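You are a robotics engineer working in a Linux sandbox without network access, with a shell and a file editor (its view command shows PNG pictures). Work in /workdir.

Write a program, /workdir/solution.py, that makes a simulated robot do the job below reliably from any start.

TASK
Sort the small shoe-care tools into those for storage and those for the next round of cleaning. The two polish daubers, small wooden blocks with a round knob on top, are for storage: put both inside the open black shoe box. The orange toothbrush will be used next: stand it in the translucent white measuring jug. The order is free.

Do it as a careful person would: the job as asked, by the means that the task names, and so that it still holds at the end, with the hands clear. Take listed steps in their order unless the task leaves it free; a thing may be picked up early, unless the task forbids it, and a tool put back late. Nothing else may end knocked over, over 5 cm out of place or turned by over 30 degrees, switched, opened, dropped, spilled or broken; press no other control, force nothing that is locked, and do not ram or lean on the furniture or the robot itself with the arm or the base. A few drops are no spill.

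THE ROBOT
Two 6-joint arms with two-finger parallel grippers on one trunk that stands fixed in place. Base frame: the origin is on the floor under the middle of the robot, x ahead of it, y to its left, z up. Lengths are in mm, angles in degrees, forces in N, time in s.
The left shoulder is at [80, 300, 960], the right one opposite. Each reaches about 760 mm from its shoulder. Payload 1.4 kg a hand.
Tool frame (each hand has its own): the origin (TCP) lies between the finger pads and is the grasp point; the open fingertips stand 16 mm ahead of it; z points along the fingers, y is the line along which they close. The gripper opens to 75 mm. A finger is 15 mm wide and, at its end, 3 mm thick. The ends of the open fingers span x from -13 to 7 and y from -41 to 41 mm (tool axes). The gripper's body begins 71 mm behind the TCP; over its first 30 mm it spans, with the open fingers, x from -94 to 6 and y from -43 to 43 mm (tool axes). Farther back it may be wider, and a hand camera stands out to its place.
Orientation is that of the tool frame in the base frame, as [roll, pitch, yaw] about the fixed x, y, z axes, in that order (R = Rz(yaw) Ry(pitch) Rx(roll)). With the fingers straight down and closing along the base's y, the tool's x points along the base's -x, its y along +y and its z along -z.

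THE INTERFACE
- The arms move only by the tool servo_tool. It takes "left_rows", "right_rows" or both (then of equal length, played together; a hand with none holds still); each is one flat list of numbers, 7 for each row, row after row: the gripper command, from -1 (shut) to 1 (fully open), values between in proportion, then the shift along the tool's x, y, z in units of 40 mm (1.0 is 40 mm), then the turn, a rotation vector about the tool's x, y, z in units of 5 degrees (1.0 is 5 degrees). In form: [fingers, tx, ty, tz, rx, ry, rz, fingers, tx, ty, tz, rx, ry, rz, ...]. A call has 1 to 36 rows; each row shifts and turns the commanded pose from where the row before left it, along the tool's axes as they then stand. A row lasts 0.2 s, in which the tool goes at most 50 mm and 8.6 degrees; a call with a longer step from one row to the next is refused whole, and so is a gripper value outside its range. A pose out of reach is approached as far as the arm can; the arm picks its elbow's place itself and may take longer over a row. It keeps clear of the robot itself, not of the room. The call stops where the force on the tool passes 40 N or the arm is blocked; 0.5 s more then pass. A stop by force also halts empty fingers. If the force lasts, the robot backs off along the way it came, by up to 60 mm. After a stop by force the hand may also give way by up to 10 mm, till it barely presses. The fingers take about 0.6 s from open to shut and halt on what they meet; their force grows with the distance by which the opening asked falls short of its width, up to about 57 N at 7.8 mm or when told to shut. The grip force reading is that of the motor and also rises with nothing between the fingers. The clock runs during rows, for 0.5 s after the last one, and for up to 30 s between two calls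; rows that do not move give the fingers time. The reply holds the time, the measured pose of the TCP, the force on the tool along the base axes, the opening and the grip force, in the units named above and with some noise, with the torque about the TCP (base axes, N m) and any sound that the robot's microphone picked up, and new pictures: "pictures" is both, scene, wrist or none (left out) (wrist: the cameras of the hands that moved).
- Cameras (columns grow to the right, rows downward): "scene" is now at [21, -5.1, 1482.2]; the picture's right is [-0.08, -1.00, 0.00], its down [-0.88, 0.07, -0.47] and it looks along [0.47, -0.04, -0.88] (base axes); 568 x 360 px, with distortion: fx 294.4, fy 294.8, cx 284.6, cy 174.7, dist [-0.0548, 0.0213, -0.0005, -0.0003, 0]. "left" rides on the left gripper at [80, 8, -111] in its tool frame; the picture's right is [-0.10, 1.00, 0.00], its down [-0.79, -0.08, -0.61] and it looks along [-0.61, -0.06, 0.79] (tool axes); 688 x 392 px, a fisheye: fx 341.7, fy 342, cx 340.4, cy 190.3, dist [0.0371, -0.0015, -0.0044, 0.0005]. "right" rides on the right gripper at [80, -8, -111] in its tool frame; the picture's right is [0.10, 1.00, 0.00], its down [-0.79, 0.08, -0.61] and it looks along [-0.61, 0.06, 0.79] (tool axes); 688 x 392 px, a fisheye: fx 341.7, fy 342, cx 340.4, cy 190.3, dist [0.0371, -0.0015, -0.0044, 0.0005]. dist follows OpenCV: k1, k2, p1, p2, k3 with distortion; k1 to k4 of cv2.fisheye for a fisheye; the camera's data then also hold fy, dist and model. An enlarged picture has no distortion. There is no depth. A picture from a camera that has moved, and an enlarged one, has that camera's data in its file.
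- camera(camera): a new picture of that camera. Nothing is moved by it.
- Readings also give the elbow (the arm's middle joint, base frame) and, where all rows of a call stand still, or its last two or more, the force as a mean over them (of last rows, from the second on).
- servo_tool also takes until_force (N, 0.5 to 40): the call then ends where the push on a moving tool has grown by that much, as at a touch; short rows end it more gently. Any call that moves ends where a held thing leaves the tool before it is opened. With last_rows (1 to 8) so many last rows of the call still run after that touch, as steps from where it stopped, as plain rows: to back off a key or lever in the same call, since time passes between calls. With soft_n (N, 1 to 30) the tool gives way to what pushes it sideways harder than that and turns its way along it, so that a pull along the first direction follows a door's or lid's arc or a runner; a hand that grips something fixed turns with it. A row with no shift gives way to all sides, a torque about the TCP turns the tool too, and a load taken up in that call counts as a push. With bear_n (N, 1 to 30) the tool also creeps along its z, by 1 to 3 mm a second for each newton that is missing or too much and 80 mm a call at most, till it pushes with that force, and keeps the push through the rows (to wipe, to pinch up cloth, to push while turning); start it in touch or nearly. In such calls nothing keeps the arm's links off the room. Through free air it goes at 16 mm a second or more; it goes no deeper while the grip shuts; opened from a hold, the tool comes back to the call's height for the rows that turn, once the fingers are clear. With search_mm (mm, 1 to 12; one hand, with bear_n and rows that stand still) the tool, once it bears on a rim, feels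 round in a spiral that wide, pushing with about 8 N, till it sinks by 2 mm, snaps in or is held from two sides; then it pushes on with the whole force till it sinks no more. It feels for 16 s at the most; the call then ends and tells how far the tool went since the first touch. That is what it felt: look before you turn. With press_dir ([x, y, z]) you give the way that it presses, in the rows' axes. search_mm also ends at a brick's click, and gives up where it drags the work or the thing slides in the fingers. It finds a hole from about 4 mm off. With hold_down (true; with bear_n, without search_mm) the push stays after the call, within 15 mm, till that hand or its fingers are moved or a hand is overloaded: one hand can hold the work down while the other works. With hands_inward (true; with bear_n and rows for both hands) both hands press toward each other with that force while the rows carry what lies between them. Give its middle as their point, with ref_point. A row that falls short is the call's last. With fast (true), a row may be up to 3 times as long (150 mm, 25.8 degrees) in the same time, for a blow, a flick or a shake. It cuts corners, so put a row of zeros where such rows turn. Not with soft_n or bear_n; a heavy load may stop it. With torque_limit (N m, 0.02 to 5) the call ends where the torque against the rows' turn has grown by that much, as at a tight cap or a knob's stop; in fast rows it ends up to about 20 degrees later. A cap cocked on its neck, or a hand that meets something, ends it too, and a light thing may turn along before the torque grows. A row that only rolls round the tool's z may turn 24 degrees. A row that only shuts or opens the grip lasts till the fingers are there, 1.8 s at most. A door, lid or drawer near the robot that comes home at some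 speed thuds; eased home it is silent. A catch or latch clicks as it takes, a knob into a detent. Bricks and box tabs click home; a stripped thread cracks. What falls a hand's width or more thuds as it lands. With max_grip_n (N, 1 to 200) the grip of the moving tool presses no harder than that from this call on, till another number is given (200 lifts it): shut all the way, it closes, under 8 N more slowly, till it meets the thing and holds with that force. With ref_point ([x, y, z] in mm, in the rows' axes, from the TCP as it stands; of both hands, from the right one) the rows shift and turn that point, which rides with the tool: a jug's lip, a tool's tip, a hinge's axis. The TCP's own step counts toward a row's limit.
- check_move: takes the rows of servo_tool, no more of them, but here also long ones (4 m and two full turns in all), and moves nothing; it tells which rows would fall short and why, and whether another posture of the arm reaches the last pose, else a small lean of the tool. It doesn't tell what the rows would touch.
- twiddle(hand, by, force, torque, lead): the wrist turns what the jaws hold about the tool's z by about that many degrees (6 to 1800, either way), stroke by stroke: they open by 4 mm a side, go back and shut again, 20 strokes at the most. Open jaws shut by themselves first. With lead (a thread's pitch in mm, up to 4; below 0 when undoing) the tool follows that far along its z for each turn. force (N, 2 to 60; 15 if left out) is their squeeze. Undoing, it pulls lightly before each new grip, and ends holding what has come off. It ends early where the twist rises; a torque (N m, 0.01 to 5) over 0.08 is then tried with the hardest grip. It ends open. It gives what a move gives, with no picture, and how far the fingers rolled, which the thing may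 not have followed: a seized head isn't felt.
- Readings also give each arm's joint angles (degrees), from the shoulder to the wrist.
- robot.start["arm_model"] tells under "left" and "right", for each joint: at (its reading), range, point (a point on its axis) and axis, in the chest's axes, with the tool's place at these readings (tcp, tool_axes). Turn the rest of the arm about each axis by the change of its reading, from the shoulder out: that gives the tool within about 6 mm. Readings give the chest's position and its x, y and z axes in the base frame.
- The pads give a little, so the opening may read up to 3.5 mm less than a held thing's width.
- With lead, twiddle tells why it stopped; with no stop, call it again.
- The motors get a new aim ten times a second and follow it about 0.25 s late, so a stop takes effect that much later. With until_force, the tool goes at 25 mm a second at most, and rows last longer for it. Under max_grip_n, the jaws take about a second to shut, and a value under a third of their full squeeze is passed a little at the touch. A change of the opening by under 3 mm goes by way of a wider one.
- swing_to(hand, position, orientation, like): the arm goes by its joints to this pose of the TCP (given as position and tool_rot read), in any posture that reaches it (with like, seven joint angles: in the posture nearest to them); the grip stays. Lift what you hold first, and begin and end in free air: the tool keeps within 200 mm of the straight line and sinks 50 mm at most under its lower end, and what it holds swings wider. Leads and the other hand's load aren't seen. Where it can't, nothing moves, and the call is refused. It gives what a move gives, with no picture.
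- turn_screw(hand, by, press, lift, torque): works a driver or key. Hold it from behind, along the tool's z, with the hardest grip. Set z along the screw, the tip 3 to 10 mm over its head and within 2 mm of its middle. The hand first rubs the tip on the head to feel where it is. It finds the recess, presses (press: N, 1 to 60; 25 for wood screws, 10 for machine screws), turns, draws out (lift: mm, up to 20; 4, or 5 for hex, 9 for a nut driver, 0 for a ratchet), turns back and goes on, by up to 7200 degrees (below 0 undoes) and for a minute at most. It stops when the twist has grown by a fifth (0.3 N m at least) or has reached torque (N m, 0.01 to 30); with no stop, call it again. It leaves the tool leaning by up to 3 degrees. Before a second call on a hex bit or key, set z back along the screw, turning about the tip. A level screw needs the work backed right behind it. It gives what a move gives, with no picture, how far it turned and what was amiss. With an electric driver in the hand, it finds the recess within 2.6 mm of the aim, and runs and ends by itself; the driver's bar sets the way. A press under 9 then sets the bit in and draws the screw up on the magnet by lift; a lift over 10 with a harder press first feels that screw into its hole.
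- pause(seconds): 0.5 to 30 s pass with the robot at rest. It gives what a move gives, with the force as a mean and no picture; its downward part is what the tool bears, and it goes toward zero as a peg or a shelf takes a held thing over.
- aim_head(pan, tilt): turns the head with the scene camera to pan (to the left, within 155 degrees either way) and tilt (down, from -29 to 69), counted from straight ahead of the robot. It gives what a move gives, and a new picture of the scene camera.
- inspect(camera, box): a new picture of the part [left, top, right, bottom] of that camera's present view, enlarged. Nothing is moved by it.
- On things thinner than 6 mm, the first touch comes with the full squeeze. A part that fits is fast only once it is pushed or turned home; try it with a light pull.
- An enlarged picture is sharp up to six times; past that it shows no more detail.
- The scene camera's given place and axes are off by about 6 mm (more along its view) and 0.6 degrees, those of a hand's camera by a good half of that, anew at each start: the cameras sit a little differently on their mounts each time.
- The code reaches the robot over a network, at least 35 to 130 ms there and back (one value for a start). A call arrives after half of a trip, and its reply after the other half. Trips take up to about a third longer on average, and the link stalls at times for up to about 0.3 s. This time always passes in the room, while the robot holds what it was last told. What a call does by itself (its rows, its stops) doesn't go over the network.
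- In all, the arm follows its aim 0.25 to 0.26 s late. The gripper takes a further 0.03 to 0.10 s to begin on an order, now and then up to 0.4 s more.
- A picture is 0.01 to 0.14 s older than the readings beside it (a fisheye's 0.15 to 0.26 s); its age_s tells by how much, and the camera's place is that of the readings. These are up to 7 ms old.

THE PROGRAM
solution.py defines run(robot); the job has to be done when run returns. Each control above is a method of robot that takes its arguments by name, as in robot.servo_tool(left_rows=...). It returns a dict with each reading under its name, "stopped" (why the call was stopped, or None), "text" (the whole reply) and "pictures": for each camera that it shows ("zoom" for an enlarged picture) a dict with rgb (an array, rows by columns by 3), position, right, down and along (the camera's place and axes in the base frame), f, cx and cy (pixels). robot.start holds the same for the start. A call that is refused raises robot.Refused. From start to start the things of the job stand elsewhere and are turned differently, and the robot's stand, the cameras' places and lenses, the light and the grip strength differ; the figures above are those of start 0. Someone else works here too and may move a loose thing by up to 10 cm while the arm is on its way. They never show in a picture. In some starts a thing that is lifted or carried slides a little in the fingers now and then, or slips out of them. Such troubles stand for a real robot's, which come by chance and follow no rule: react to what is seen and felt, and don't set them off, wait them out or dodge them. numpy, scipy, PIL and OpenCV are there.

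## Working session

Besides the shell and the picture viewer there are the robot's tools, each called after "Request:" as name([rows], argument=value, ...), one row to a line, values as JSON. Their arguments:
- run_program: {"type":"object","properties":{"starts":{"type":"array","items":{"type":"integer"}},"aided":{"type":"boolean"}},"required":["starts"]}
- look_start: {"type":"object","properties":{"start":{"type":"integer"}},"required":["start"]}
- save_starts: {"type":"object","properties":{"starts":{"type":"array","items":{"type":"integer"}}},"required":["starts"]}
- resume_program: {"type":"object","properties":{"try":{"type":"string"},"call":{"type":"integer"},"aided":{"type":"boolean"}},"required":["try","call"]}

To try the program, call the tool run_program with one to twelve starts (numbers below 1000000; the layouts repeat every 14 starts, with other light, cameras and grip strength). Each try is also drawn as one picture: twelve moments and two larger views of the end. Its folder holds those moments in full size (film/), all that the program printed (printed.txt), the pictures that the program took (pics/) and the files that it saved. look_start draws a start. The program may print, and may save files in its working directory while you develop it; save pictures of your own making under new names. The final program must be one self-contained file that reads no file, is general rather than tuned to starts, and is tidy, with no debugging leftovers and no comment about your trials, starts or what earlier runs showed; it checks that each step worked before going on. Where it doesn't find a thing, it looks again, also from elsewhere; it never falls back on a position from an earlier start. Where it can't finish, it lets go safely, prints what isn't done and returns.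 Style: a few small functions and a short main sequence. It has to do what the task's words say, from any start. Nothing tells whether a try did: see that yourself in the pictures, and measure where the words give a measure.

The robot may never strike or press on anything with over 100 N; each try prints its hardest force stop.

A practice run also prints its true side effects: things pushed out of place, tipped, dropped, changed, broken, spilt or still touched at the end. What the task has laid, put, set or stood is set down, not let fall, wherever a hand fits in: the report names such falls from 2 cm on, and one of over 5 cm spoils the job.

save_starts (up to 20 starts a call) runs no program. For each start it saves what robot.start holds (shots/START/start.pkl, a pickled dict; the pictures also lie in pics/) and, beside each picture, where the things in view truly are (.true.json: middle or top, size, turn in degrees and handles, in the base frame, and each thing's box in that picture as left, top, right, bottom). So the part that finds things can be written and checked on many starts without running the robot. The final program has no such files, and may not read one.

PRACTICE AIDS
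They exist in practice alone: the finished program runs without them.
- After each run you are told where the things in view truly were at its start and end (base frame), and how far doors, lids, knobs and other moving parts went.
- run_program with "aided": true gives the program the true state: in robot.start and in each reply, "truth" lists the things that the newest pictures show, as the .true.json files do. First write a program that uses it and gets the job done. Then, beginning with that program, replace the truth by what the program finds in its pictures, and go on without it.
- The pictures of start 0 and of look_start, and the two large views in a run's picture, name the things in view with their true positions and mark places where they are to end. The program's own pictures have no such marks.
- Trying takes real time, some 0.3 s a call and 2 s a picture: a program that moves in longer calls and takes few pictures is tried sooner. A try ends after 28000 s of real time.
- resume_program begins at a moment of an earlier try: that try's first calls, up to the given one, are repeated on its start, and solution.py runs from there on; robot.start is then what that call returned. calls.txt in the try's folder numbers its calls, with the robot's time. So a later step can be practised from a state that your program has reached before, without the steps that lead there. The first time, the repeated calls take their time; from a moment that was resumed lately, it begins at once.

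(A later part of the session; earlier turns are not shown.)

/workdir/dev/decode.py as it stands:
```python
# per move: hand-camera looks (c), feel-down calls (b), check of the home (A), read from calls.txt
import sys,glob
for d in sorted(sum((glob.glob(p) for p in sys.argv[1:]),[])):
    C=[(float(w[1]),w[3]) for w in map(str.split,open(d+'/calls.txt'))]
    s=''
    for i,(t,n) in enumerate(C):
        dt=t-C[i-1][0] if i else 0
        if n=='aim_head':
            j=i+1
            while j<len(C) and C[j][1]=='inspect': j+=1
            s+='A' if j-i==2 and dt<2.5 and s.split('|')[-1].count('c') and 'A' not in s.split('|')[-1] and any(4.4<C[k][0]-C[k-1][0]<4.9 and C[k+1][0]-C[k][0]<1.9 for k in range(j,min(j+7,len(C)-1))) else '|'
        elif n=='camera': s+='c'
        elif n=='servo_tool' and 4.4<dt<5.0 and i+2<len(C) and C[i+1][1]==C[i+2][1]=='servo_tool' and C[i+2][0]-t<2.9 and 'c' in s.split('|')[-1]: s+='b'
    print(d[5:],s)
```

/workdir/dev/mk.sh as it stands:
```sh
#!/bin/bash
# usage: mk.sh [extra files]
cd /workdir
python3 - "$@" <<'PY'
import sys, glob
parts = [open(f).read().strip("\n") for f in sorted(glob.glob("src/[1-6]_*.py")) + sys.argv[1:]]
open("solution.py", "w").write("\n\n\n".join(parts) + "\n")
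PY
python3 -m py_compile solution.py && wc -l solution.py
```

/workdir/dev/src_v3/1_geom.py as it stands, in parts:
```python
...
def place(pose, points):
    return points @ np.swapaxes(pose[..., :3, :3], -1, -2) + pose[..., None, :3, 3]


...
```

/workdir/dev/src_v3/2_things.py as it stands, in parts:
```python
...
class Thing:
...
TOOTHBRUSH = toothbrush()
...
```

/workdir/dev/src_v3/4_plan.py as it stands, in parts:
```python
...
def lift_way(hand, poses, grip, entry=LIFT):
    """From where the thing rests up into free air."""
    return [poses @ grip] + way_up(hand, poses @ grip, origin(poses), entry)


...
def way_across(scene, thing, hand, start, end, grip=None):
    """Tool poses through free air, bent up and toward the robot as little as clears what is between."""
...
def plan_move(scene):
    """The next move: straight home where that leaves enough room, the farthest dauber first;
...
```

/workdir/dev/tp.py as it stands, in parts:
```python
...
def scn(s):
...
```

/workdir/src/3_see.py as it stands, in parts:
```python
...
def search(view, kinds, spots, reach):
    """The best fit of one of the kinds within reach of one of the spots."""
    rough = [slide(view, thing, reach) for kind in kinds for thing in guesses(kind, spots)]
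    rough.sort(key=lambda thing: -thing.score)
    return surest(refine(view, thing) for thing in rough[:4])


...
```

```bash
cd /workdir && python3 dev/decode.py 'runs/019_*'; for s in 162 172; do echo $s $(ls runs/019_start$s/pics | grep png | tr '\n' ' '); done; dev/mk.sh dev/trace.py
```

```text
019_start162 |ccAb|cc|ccbbb|cbbAb|
019_start163 |ccAb|cAb|cbb|cbbAb|cbb|cbbAb|
019_start164 |ccAb|cbbb|cAb|ccbbAb|
019_start165 |cc|ccAb|cAb|c|ccbbAb|
019_start166 |cAb|cAb|cbb|cbb|c|cbbAb|
019_start167 |ccAb|cAb|cbbAb|
019_start168 |cAb|cAb|cbbb|cbbAb|
019_start169 |ccAb|cAb|ccbb|cbbb|ccbb|c|c|c|c|ccbbb|c|c|ccbbAb|
019_start170 |ccAb|cbbAb|cAb|
019_start171 |cAb|cAb|ccbbb|ccbbb|ccbbAb|
019_start172 |ccAb|cAb|ccbb|ccc
019_start173 |cc||cbbbb|cbbb|c|ccbbb|cbbAb|ccAb|
162 000_left.png 000_right.png 000_scene.png 006_scene.png 007_zoom.png 008_zoom.png 009_zoom.png 010_zoom.png 017_left.png 020_left.png 031_scene.png 032_zoom.png 042_scene.png 043_zoom.png 044_zoom.png 045_zoom.png 051_left.png 055_left.png 068_scene.png 069_zoom.png 070_zoom.png 071_zoom.png 076_right.png 078_right.png 104_scene.png 105_zoom.png 106_zoom.png 107_zoom.png 112_right.png 125_scene.png 126_zoom.png 135_scene.png 136_zoom.png 137_zoom.png 138_zoom.png
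172 000_left.png 000_right.png 000_scene.png 006_scene.png 007_zoom.png 008_zoom.png 009_zoom.png 010_zoom.png 018_left.png 023_left.png 032_scene.png 033_zoom.png 043_scene.png 044_zoom.png 045_zoom.png 046_zoom.png 051_left.png 061_scene.png 062_zoom.png 071_scene.png 072_zoom.png 073_zoom.png 079_right.png 081_right.png 100_scene.png 101_zoom.png 102_zoom.png 104_right.png 108_left.png 112_right.png
1182 solution.py
```

View /workdir/runs/019_start162/film.png

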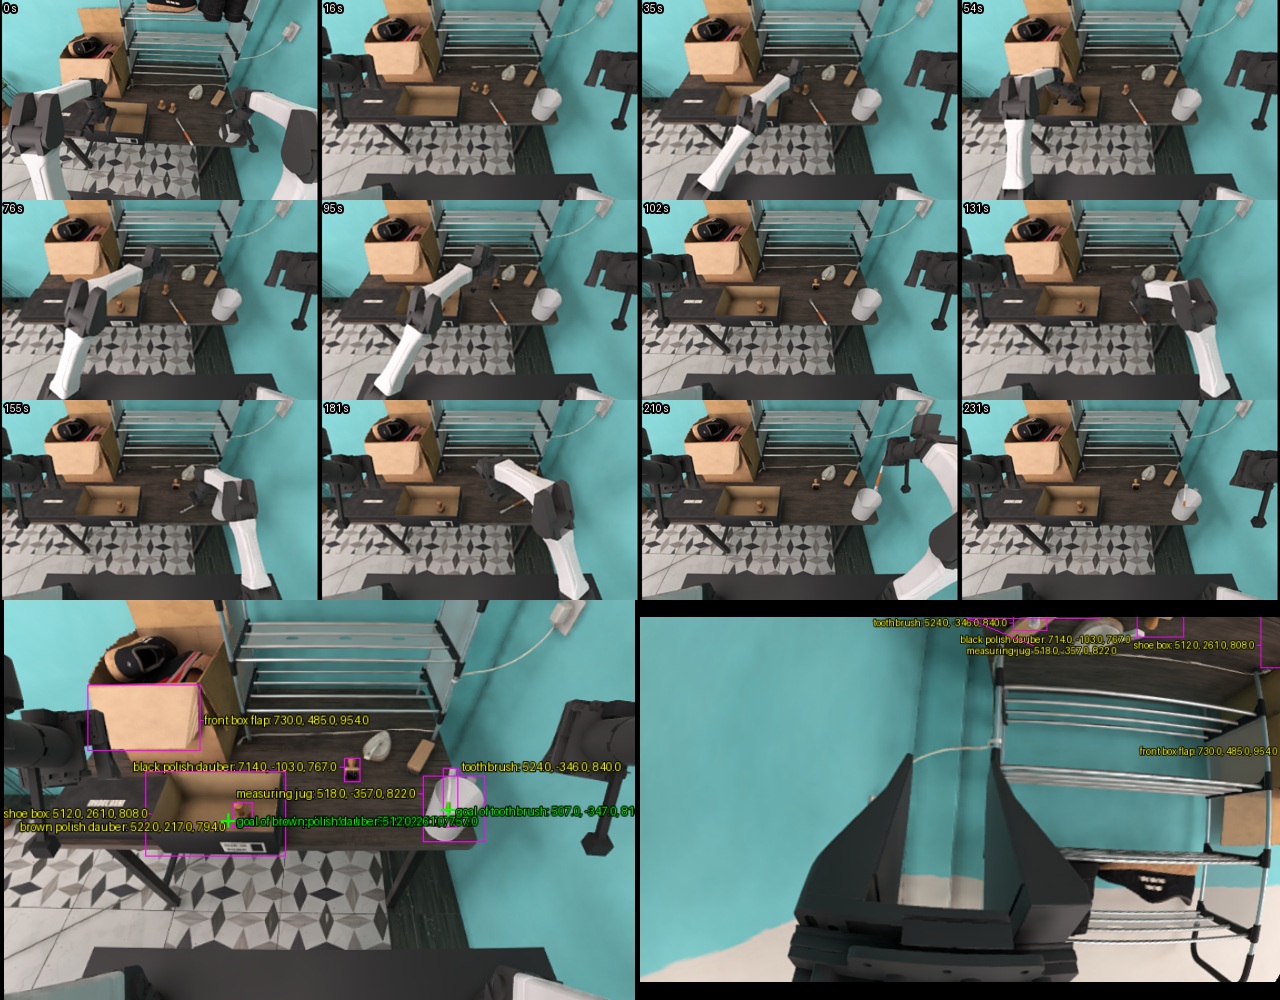

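Request:
run_program(starts=[162,172,171,173,169], aided=true)

```text
start 162: the program ran to its end; ended at 284 s after 146 calls; force stops 0; side effects: none; picture: runs/020_start162/film.png
truly, at the start (base frame, mm): black polish dauber middle [644.0, -36.0, 790.0], turned 156.0 degrees; shoe box middle [512.0, 261.0, 808.0], turned -91.0 degrees; brown polish dauber middle [664.0, 31.0, 790.0], turned 67.0 degrees; toothbrush middle [512.0, -102.0, 758.0], turned 26.0 degrees; measuring jug middle [518.0, -357.0, 822.0], turned -43.0 degrees; box lid middle [560.0, 620.0, 768.0], turned -90.0 degrees; front box flap middle [730.0, 485.0, 954.0], turned to 0.1 degrees (shut -245.0, open 0.0); wooden shoe brush middle [765.0, -335.0, 767.0], turned -32.0 degrees; scrubber handle middle [761.0, -171.0, 803.0], turned to 14.9 degrees (shut 0.0, open 80.0)
truly, at the end (base frame, mm): black polish dauber middle [534.0, 284.0, 794.0], turned -108.0 degrees; shoe box middle [512.0, 261.0, 808.0], turned -91.0 degrees; brown polish dauber middle [519.0, 210.0, 794.0], turned -12.0 degrees; toothbrush middle [526.0, -353.0, 841.0], turned -13.0 degrees; measuring jug middle [518.0, -357.0, 822.0], turned -43.0 degrees; front box flap middle [730.0, 485.0, 954.0], turned to 0.1 degrees (shut -245.0, open 0.0)
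truly, parts that move: front box flap turns from -245 (shut) to 0 (open) degrees: 0.1 at the start, 0.1 to 0.1 on the way, 0.1 at the end; scrubber handle turns from 0 (shut) to 80 (open) degrees: 14.9 at the start, 14.9 to 14.9 on the way, 14.9 at the end; right box flap turns from -255 (shut) to 0 (open) degrees: 0.1 at the start, 0.1 to 0.1 on the way, 0.1 at the end
ld16 ld24 rt*22   sight [72, -24, -22] 0.63
  take False gap 36.1
rt*22 rt22 Done: both daubers are in the box and the toothbrush stands in the jug.

start 172: the program ran to its end; ended at 186 s after 92 calls; force stops 0; side effects: none; picture: runs/020_start172/film.png
truly, at the start (base frame, mm): black polish dauber middle [471.0, 78.0, 790.0], turned 126.0 degrees; shoe box middle [473.0, 325.0, 808.0], turned -94.0 degrees; brown polish dauber middle [637.0, 167.0, 790.0], turned -88.0 degrees; toothbrush middle [470.0, -29.0, 758.0], turned 153.0 degrees; measuring jug middle [470.0, -252.0, 822.0], turned 13.0 degrees; front box flap middle [680.0, 535.0, 954.0], turned to 0.1 degrees (shut -245.0, open 0.0); box lid middle [510.0, 670.0, 768.0], turned -90.0 degrees; wooden shoe brush middle [715.0, -285.0, 767.0], turned -32.0 degrees; scrubber handle middle [711.0, -121.0, 803.0], turned to 14.9 degrees (shut 0.0, open 80.0)
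truly, at the end (base frame, mm): black polish dauber middle [476.0, 355.0, 794.0], turned 175.0 degrees; shoe box middle [473.0, 325.0, 808.0], turned -94.0 degrees; brown polish dauber middle [474.0, 281.0, 794.0], turned 163.0 degrees; toothbrush middle [477.0, -248.0, 841.0], turned 11.0 degrees; measuring jug middle [471.0, -252.0, 822.0], turned 13.0 degrees; front box flap middle [680.0, 535.0, 954.0], turned to 0.1 degrees (shut -245.0, open 0.0)
truly, parts that move: front box flap turns from -245 (shut) to 0 (open) degrees: 0.1 at the start, 0.1 to 0.1 on the way, 0.1 at the end; scrubber handle turns from 0 (shut) to 80 (open) degrees: 14.9 at the start, 14.9 to 14.9 on the way, 14.9 at the end; right box flap turns from -255 (shut) to 0 (open) degrees: 0.1 at the start, 0.1 to 0.1 on the way, 0.1 at the end
ld22 ld27 rt22   lower True dz -27 gap 7.6
Done: both daubers are in the box and the toothbrush stands in the jug.

start 171: the program ran to its end; ended at 239 s after 122 calls; force stops 0; side effects: none; picture: runs/020_start171/film.png
truly, at the start (base frame, mm): black polish dauber middle [560.0, 116.0, 790.0], turned -59.0 degrees; shoe box middle [565.0, 282.0, 808.0], turned -1.0 degrees; brown polish dauber middle [664.0, 122.0, 790.0], turned -35.0 degrees; toothbrush middle [615.0, -18.0, 758.0], turned 1.0 degrees; measuring jug middle [482.0, -236.0, 822.0], turned 126.0 degrees; wooden shoe brush middle [715.0, -235.0, 767.0], turned -32.0 degrees; scrubber handle middle [711.0, -71.0, 803.0], turned to 14.9 degrees (shut 0.0, open 80.0); front box flap middle [680.0, 585.0, 954.0], turned to 0.1 degrees (shut -245.0, open 0.0); white scrubber middle [778.0, -105.0, 778.0], turned -27.0 degrees; scrubber pad middle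 [771.0, -101.0, 759.0]; box lid middle [510.0, 720.0, 768.0], turned -90.0 degrees
truly, at the end (base frame, mm): black polish dauber middle [497.0, 281.0, 794.0], turned -105.0 degrees; shoe box middle [565.0, 282.0, 808.0], turned -1.0 degrees; brown polish dauber middle [631.0, 273.0, 794.0], turned -58.0 degrees; toothbrush middle [504.0, -271.0, 840.0], turned -50.0 degrees; measuring jug middle [482.0, -236.0, 822.0], turned 126.0 degrees; front box flap middle [680.0, 585.0, 954.0], turned to 0.1 degrees (shut -245.0, open 0.0)
truly, parts that move: scrubber handle turns from 0 (shut) to 80 (open) degrees: 14.9 at the start, 14.9 to 14.9 on the way, 14.9 at the end; front box flap turns from -245 (shut) to 0 (open) degrees: 0.1 at the start, 0.1 to 0.1 on the way, 0.1 at the end; right box flap turns from -255 (shut) to 0 (open) degrees: 0.1 at the start, 0.1 to 0.1 on the way, 0.1 at the end
ld23 ld23 rt*14 rt22 Done: both daubers are in the box and the toothbrush stands in the jug.

start 173: the program ran to its end; ended at 316 s after 162 calls; force stops 0; side effects: none; picture: runs/020_start173/film.png
truly, at the start (base frame, mm): black polish dauber middle [534.0, 20.0, 790.0], turned -6.0 degrees; shoe box middle [592.0, 226.0, 808.0], turned -6.0 degrees; brown polish dauber middle [695.0, 71.0, 790.0], turned 52.0 degrees; toothbrush middle [516.0, -33.0, 758.0], turned 6.0 degrees; measuring jug middle [566.0, -191.0, 822.0], turned 65.0 degrees; wooden shoe brush middle [765.0, -285.0, 767.0], turned -32.0 degrees; front box flap middle [730.0, 535.0, 954.0], turned to 0.1 degrees (shut -245.0, open 0.0); box lid middle [560.0, 670.0, 768.0], turned -90.0 degrees; scrubber handle middle [761.0, -121.0, 803.0], turned to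 14.9 degrees (shut 0.0, open 80.0)
truly, at the end (base frame, mm): black polish dauber middle [545.0, 219.0, 794.0], turned 84.0 degrees; shoe box middle [592.0, 226.0, 808.0], turned -6.0 degrees; brown polish dauber middle [631.0, 238.0, 794.0], turned 49.0 degrees; toothbrush middle [572.0, -219.0, 841.0], turned -41.0 degrees; measuring jug middle [566.0, -191.0, 822.0], turned 65.0 degrees; front box flap middle [730.0, 535.0, 954.0], turned to 0.1 degrees (shut -245.0, open 0.0)
truly, parts that move: front box flap turns from -245 (shut) to 0 (open) degrees: 0.1 at the start, 0.1 to 0.1 on the way, 0.1 at the end; scrubber handle turns from 0 (shut) to 80 (open) degrees: 14.9 at the start, 14.9 to 14.9 on the way, 14.9 at the end; right box flap turns from -255 (shut) to 0 (open) degrees: 0.1 at the start, 0.1 to 0.1 on the way, 0.1 at the end
ld26 rt*8 lt*15 rt17 ld11 Done: both daubers are in the box and the toothbrush stands in the jug.

start 169: the program ran to its end; ended at 181 s after 96 calls; force stops 0; side effects: none; picture: runs/020_start169/film.png
truly, at the start (base frame, mm): black polish dauber middle [475.0, 112.0, 790.0], turned -171.0 degrees; shoe box middle [528.0, 371.0, 808.0], turned 80.0 degrees; brown polish dauber middle [626.0, 121.0, 790.0], turned -107.0 degrees; toothbrush middle [528.0, -21.0, 758.0], turned -174.0 degrees; measuring jug middle [540.0, -249.0, 822.0], turned 179.0 degrees; wooden shoe brush middle [765.0, -235.0, 767.0], turned -32.0 degrees; scrubber handle middle [761.0, -71.0, 803.0], turned to 14.9 degrees (shut 0.0, open 80.0); front box flap middle [730.0, 585.0, 954.0], turned to 0.1 degrees (shut -245.0, open 0.0)
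truly, at the end (base frame, mm): black polish dauber middle [540.0, 429.0, 794.0], turned 154.0 degrees; shoe box middle [528.0, 371.0, 808.0], turned 80.0 degrees; brown polish dauber middle [527.0, 338.0, 794.0], turned 157.0 degrees; toothbrush middle [555.0, -233.0, 840.0], turned 92.0 degrees; measuring jug middle [540.0, -249.0, 822.0], turned 179.0 degrees
truly, parts that move: scrubber handle turns from 0 (shut) to 80 (open) degrees: 14.9 at the start, 14.9 to 14.9 on the way, 14.9 at the end; front box flap turns from -245 (shut) to 0 (open) degrees: 0.1 at the start, 0.1 to 0.1 on the way, 0.1 at the end; right box flap turns from -255 (shut) to 0 (open) degrees: 0.1 at the start, 0.1 to 0.1 on the way, 0.1 at the end
ld26 ld27 rt15 Done: both daubers are in the box and the toothbrush stands in the jug.
```

```bash
cd /workdir && sed -n '39,58p' runs/019_start162/calls.txt | tr '\n' ';'; echo; sed -n '64,84p' runs/019_start172/calls.txt | tr '\n' ';'; echo; ls runs/019_start172/film | tr '\n' ' '; python3 - <<'E'
import cv2,numpy as np,glob
def im(f,box=None,size=(460,300)):
    i=cv2.imread(f)
    if box: i=i[box[1]:box[3],box[0]:box[2]]
    i=cv2.resize(i,size,interpolation=cv2.INTER_CUBIC); cv2.putText(i,f.split('start')[1][:3]+' '+f.split('/')[-1][:-4],(5,size[1]-8),0,.6,(0,255,255),2); return i
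a='runs/019_start162/';b='runs/019_start172/'
F=sorted(glob.glob(b+'film/*.png'))
rows=[[im(a+'pics/051_left.png',(90,0,610,340)),im(a+'pics/055_left.png',(90,0,610,340)),im(a+'film/05_95s.png',(200,40,430,190))],
      [im(b+'pics/081_right.png',(90,0,610,340)),im(F[7],(130,60,520,320)),im(F[8],(130,60,520,320))]]
cv2.imwrite('pics/f.png',np.vstack([np.hstack(r) for r in rows]))
E
```

```text
39 77.4 s servo_tool;40 79.5 s servo_tool;41 80.5 s servo_tool;42 80.6 s camera;43 82.6 s servo_tool;44 83.6 s servo_tool;45 83.8 s camera;46 85.8 s servo_tool;47 87.6 s servo_tool;48 88.8 s servo_tool;49 89.8 s servo_tool;50 92.3 s servo_tool;51 93.5 s servo_tool;52 94.5 s servo_tool;53 96.8 s servo_tool;54 101.3 s servo_tool;55 102.4 s aim_head;56 102.6 s inspect;57 105.2 s inspect;58 106.7 s inspect;
64 130.7 s servo_tool;65 130.8 s camera;66 133.1 s servo_tool;67 133.2 s camera;68 135.2 s servo_tool;69 136.8 s servo_tool;70 141.4 s servo_tool;71 142.4 s servo_tool;72 143.4 s servo_tool;73 148.0 s servo_tool;74 149.0 s servo_tool;75 150.0 s servo_tool;76 152.4 s servo_tool;77 155.0 s servo_tool;78 156.0 s servo_tool;79 157.0 s servo_tool;80 159.0 s servo_tool;81 164.1 s servo_tool;82 165.1 s aim_head;83 165.2 s inspect;84 168.7 s inspect;
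00_0s.png 01_16s.png 02_26s.png 03_45s.png 04_59s.png 05_85s.png 06_95s.png 07_114s.png 08_135s.png 09_159s.png 10_177s.png 11_198s.png 
```

View /workdir/pics/f.png

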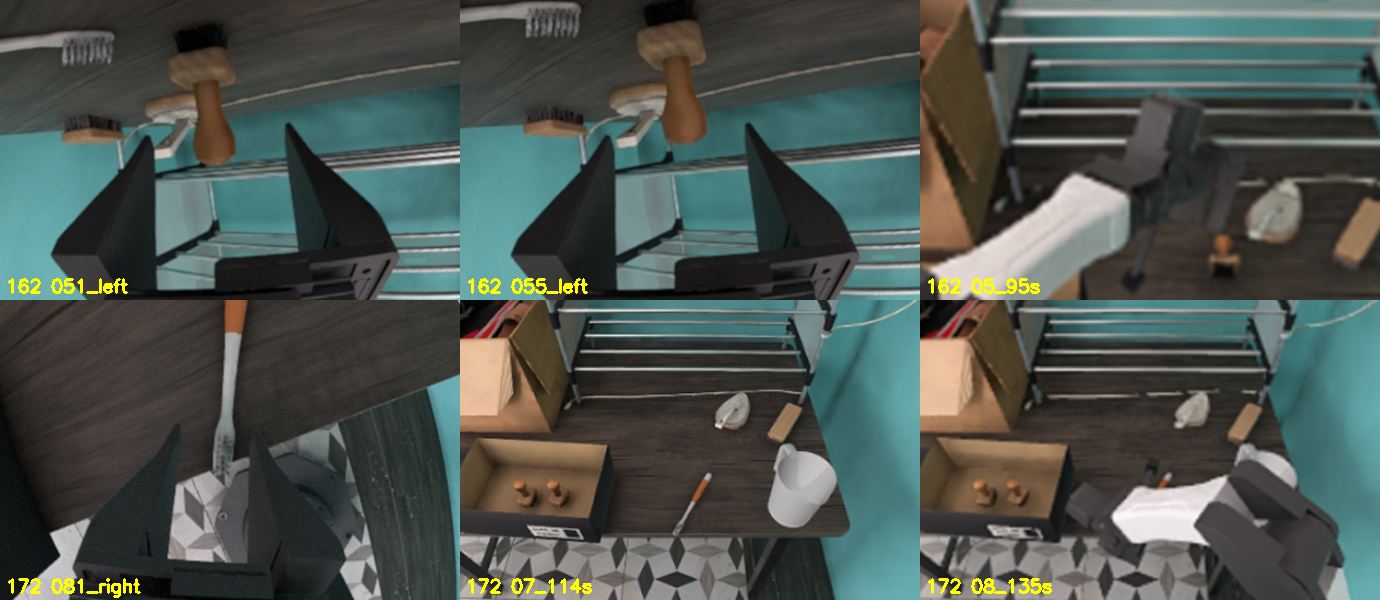

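```bash
cd /workdir && cat > dev/decode2.py <<'E'
import sys,glob
for d in sorted(sum((glob.glob(p) for p in sys.argv[1:]),[])):
    C=[(float(w[1]),w[3],int(w[0])) for w in map(str.split,open(d+'/calls.txt'))]
    segs=[[]]
    for i,(t,n,k) in enumerate(C):
        dt=t-C[i-1][0] if i else 0
        if n=='aim_head': segs.append([f'#{k}'])
        elif n=='camera': segs[-1]=segs[-1][:1]+[f'c{k}']
        elif n=='servo_tool': segs[-1].append(f'{dt:.1f}')
    print(d[5:])
    for s in segs[1:]:
        if any(x[0]=='c' for x in s): print('   ',*s[1:])
E
python3 dev/decode2.py runs/018_start151 runs/019_start16[369] runs/019_start171 runs/019_start173
```

```text
018_start151
    c15 1.8 1.7 1.0 1.1 1.0 2.3 3.2
    c38 2.0 1.2 1.8 1.6 1.0 2.3 4.4
    c64 1.7 1.5 1.0 0.9 4.6 0.9 1.0 4.5 1.0 0.9 2.3 1.1 1.0 2.5 3.2
    c89 1.6 0.9 1.0 1.5 1.0 0.9 4.6 0.9 1.0 4.6 0.9 1.0 2.5 5.5 1.0 0.9
    c118 5.3
019_start163
    c15 1.8 1.8 1.1 1.0 2.5 3.3 0.9 0.9
    c43 2.0 0.9 1.0 1.7 1.0 1.0 1.2 0.9 2.4 4.8 1.1
    c69 1.9 1.0 1.5 1.0 0.9 4.6 0.9 1.0 4.5 1.0 0.9 2.6 1.1 0.9 2.6 4.2
    c92 1.9 1.0 1.5 1.0 0.9 4.6 0.9 1.0 4.5 0.9 1.0 2.5 4.7 0.9
    c124 1.6 0.9 1.0 0.9 1.5 1.0 0.9 4.6 0.9 1.0 4.5 1.0 0.9 2.5 1.8 1.0 2.5 4.0
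    c149 1.5 1.6 0.9 4.6 0.9 1.0 4.5 1.0 0.9 2.3 3.4
019_start166
    c13 1.9 1.8 1.1 1.0 2.3 2.4 0.9 1.0
    c38 2.1 1.8 1.1 0.9 2.6 3.3 1.1
    c61 1.8 0.9 1.5 1.0 4.5 1.0 0.9 4.5 1.0 1.0 2.5 0.9 1.0 2.5 4.0
    c84 1.8 1.5 4.6 0.9 1.0 4.5 0.9 1.0 2.8 1.3 1.0 2.5 4.0
    c105 1.6 0.9 2.6 3.7
    c117 1.9 1.7 4.5 1.0 0.9 4.5 1.0 0.9 2.4 4.6
019_start169
    c15 1.8 1.7 1.0 1.2 0.9 2.4 4.2 1.1
    c39 1.9 1.7 1.0 1.2 0.9 2.4 2.9
    c65 1.6 1.6 1.0 4.5 1.0 1.0 4.5 1.0 0.9 2.4 1.0 1.0 2.5 3.4
    c88 1.8 1.0 1.5 4.6 1.0 0.9 4.6 1.0 0.9 2.6 3.4 2.5 1.2 4.6 1.4 0.9 2.6 4.0
    c115 1.9 1.6 4.5 1.0 0.9 4.6 1.0 1.0 2.3 2.2 1.0 0.9 2.7 5.4
    c136 1.8 0.9 2.6 3.7
    c147 1.8 0.9 2.6 3.8
    c158 1.8 1.0 2.5 3.6
    c170 2.2 0.9 2.6 4.0
    c183 1.8 1.6 4.6 1.0 0.9 4.6 0.9 1.0 2.2 1.8 0.9 1.0 2.4 0.9 4.6 1.0 0.9 2.6 4.0
    c209 1.7 1.0 2.6 6.0
    c221 1.8 1.0 2.5 6.0
    c234 1.6 1.6 0.9 1.0 4.6 0.9 1.0 4.5 1.0 1.0 2.5 5.2
019_start171
    c13 2.0 1.0 1.0 1.8 1.0 1.2 1.0 2.4 2.3 1.2
    c39 2.0 1.0 2.0 1.0 1.1 1.1 2.3 2.5 1.0
    c67 1.8 1.6 1.2 4.6 1.0 1.0 4.6 1.0 1.0 2.6 4.8 2.6 1.1 1.3 4.6 1.0 1.0 2.7 5.2
    c95 2.2 1.6 1.0 4.6 1.0 1.0 4.6 1.0 1.0 2.4 2.2 2.6 1.2 4.6 1.0 1.0 2.6 4.1
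    c124 2.0 1.0 1.0 1.0 1.6 1.2 1.0 1.0 4.6 1.0 1.1 4.6 1.2 1.0 2.4 6.0 1.0
019_start173
    c15 1.8 1.8 1.0 1.2 1.0 2.4 2.5 1.0 1.0
    c40 2.0 1.0 1.0 1.6 1.2 1.0 4.6 1.0 1.0 4.6 1.0 1.0 2.6 4.5 1.0 1.0 2.6 1.0 1.0 4.6 1.0 0.9 2.6 5.1
    c74 2.2 1.0 1.6 1.0 4.6 1.0 1.0 4.6 1.0 1.0 2.4 1.6 2.6 1.2 4.6 0.8 1.2 2.6 5.6
    c101 2.0 1.1 2.6 5.6
    c117 1.7 1.6 1.2 1.0 4.6 1.0 1.0 4.6 1.0 1.0 2.8 1.6 2.6 1.2 1.0 4.5 1.7 1.0 2.5 4.4
    c144 2.0 0.9 1.6 4.6 1.0 1.0 4.6 1.0 1.0 2.4 5.1
    c174 2.2 1.0 0.9 1.8 1.2 1.0 1.0 1.0 1.0 2.4 2.4
```

```bash
cd /workdir && cat > dev/slides.py <<'E'
import glob,re,sys
for f in sorted(glob.glob('runs/0*/trace.txt')):
    if int(f.split('/')[1][:3])<int(sys.argv[1]): continue
    out=[];g=None
    for l in open(f):
        if l.startswith(' M'): w=l.split(); what=w[2]; g=None; st=0; prev=None; ser=[]
        elif re.match(r'\s+[lr] \d',l) and 'what' in globals():
            gap=float(re.search(r'gap (\S+)',l)[1]); z=re.search(r'at \[.*, (\d+)\]',l)[1]
            if st==0: ser=ser[-1:]+[(gap,z)]
            elif st==1: ser.append((gap,z))
        elif l.startswith('  take True'): st=1
        elif l.startswith('  lower') or l.startswith('  bring False'):
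            if st==1:
                G=[s[0] for s in ser]
                if max(G)-min(G)>.25: out.append(what+':'+' '.join(f'{a}@{z}' for i,(a,z) in enumerate(ser) if i==0 or abs(a-ser[i-1][0])>.1))
            st=2
    if out: print(f.split('/')[1],' | '.join(out))
E
python3 dev/slides.py 13; cat > dev/t15.py <<'E'
src=open('dev/tp.py').read().split("def sim")[0]; exec(src)
for s in map(int,sys.argv[1:]):
    sc=scn(s); out=[]
    for k in range(9):
        if not sc.loose: break
        m=plan_move(sc); th=m.thing
        if th.kind is TOOTHBRUSH:
            up=lift_way(m.hand,th.aside@th.pose,m.grip); b=lift_way(m.hand,m.goal,m.grip,m.entry)[-1]
            w=np.array(up+way_across(sc,th,m.hand,up[-1],b,m.grip)); P=w@np.linalg.inv(m.grip)
            c=place(P,np.array([[78,0,4.]]))[:,0]
            out.append(('home' if m.home else 'det')+f' grip-edge {(w[[0,4,7,10,13,16],0,3]-sc.edge).round().astype(int)} com-edge {(c[[0,4,7,10,13,16],0]-sc.edge).round().astype(int)} com h {(c[[4,7,10,13,16],2]-750).round().astype(int)}')
        sc.loose.remove(th); (sc.in_box if m.home else sc.loose).append(Thing(th.kind,m.goal))
    print(s,'\n   '.join(out),flush=True)
E
(python3 dev/t15.py 0 1 2 3 4 5 > /tmp/a.txt & python3 dev/t15.py 6 7 8 9 10 11 12 13 > /tmp/b.txt; wait); cat /tmp/a.txt /tmp/b.txt
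```

```text
013_start114 dau:23.5@0 24.4@961
014_start129 too:8.6@4 8.2@1066
014_start131 too:8.2@6 7.8@4 | too:8.2@5 7.8@919 8.2@1066 7.8@914
014_start137 dau:22.1@0 21.8@833
015_start143 too:16.3@6 16.0@930 15.6@785
015_start144 too:8.4@6 8.0@5
015_start145 too:6.2@5 5.9@1066 0.0@0
015_start148 too:8.7@7 8.5@1066 8.3@914
016_start1 too:6.7@5 6.4@933
016_start6 too:8.5@6 0.0@918 | too:8.5@7 0.0@918
017_start8 dau:24.1@1 23.8@5 | too:14.2@6 13.9@905
020_start162 dau:21.7@1 21.3@960
020_start171 too:8.4@7 8.1@914
020_start173 too:12.8@7 12.5@938
0 det grip-edge [60 58 57 61 66 69] com-edge [55 54 55 61 69 74] com h [167 162 157 152 147]
   home grip-edge [ 32  32  70 104 131 147] com-edge [ 75  74  93 108 128 139] com h [158 221 242 259 250]
1 home grip-edge [29 29 54 73 86 91] com-edge [ 97  97 118 124 117  99] com h [159 201 225 246 247]
2 home grip-edge [89 89 98 99 94 84] com-edge [154 154 153 139 115  87] com h [159 199 221 242 248]
3 det grip-edge [139 136 128 129 135 140] com-edge [200 199 181 159 135 112] com h [170 155 146 144 147]
   home grip-edge [ 79  77 108 124 128 119] com-edge [112 112 121 121 117 111] com h [160 212 237 253 250]
4 home grip-edge [-23 -23  10  28  36  33] com-edge [35 35 48 42 33 25] com h [159 207 227 243 250]
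5 det grip-edge [80 79 62 53 45 31] com-edge [51 51 39 46 56 56] com h [163 156 149 142 148]
   det grip-edge [28 28 45 61 74 84] com-edge [ 56  56  75  92 106 118] com h [159 157 153 147 141]
   home grip-edge [ 61  61  90 109 125 142] com-edge [118 118 125 119 117 134] com h [159 217 235 246 250]
6 det grip-edge [150 148 112  94  86  72] com-edge [146 145 108  92  87  76] com h [165 175 175 166 146]
   home grip-edge [ 26  26  62  91 114 125] com-edge [ 76  76  95 109 120 121] com h [159 213 235 256 250]
7 home grip-edge [41 41 50 54 48 30] com-edge [23 23 44 62 65 49] com h [159 208 230 253 248]
8 det grip-edge [ 52  52  68  87 108 127] com-edge [ 49  49  65  86 110 132] com h [159 156 152 148 146]
   home grip-edge [100  99  92  76  55  30] com-edge [132 132 117  97  75  45] com h [158 214 238 259 248]
9 home grip-edge [119 119 140 155 160 148] com-edge [120 120 133 146 152 141] com h [159 203 222 240 250]
10 det grip-edge [33 33 35 39 43 45] com-edge [96 96 92 80 65 45] com h [159 205 210 203 149]
   home grip-edge [ 45  45  75 110 147 179] com-edge [ 45  45  56  87 134 184] com h [159 222 240 255 253]
11 home grip-edge [130 130 127 120 111  97] com-edge [196 196 192 174 145 108] com h [159 188 210 232 246]
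12 home grip-edge [212 211 184 144  98  50] com-edge [280 280 251 202 137  68] com h [151 200 224 242 245]
13 home grip-edge [61 61 67 61 46 26] com-edge [129 129 131 114  84  48] com h [159 196 216 236 241]
```

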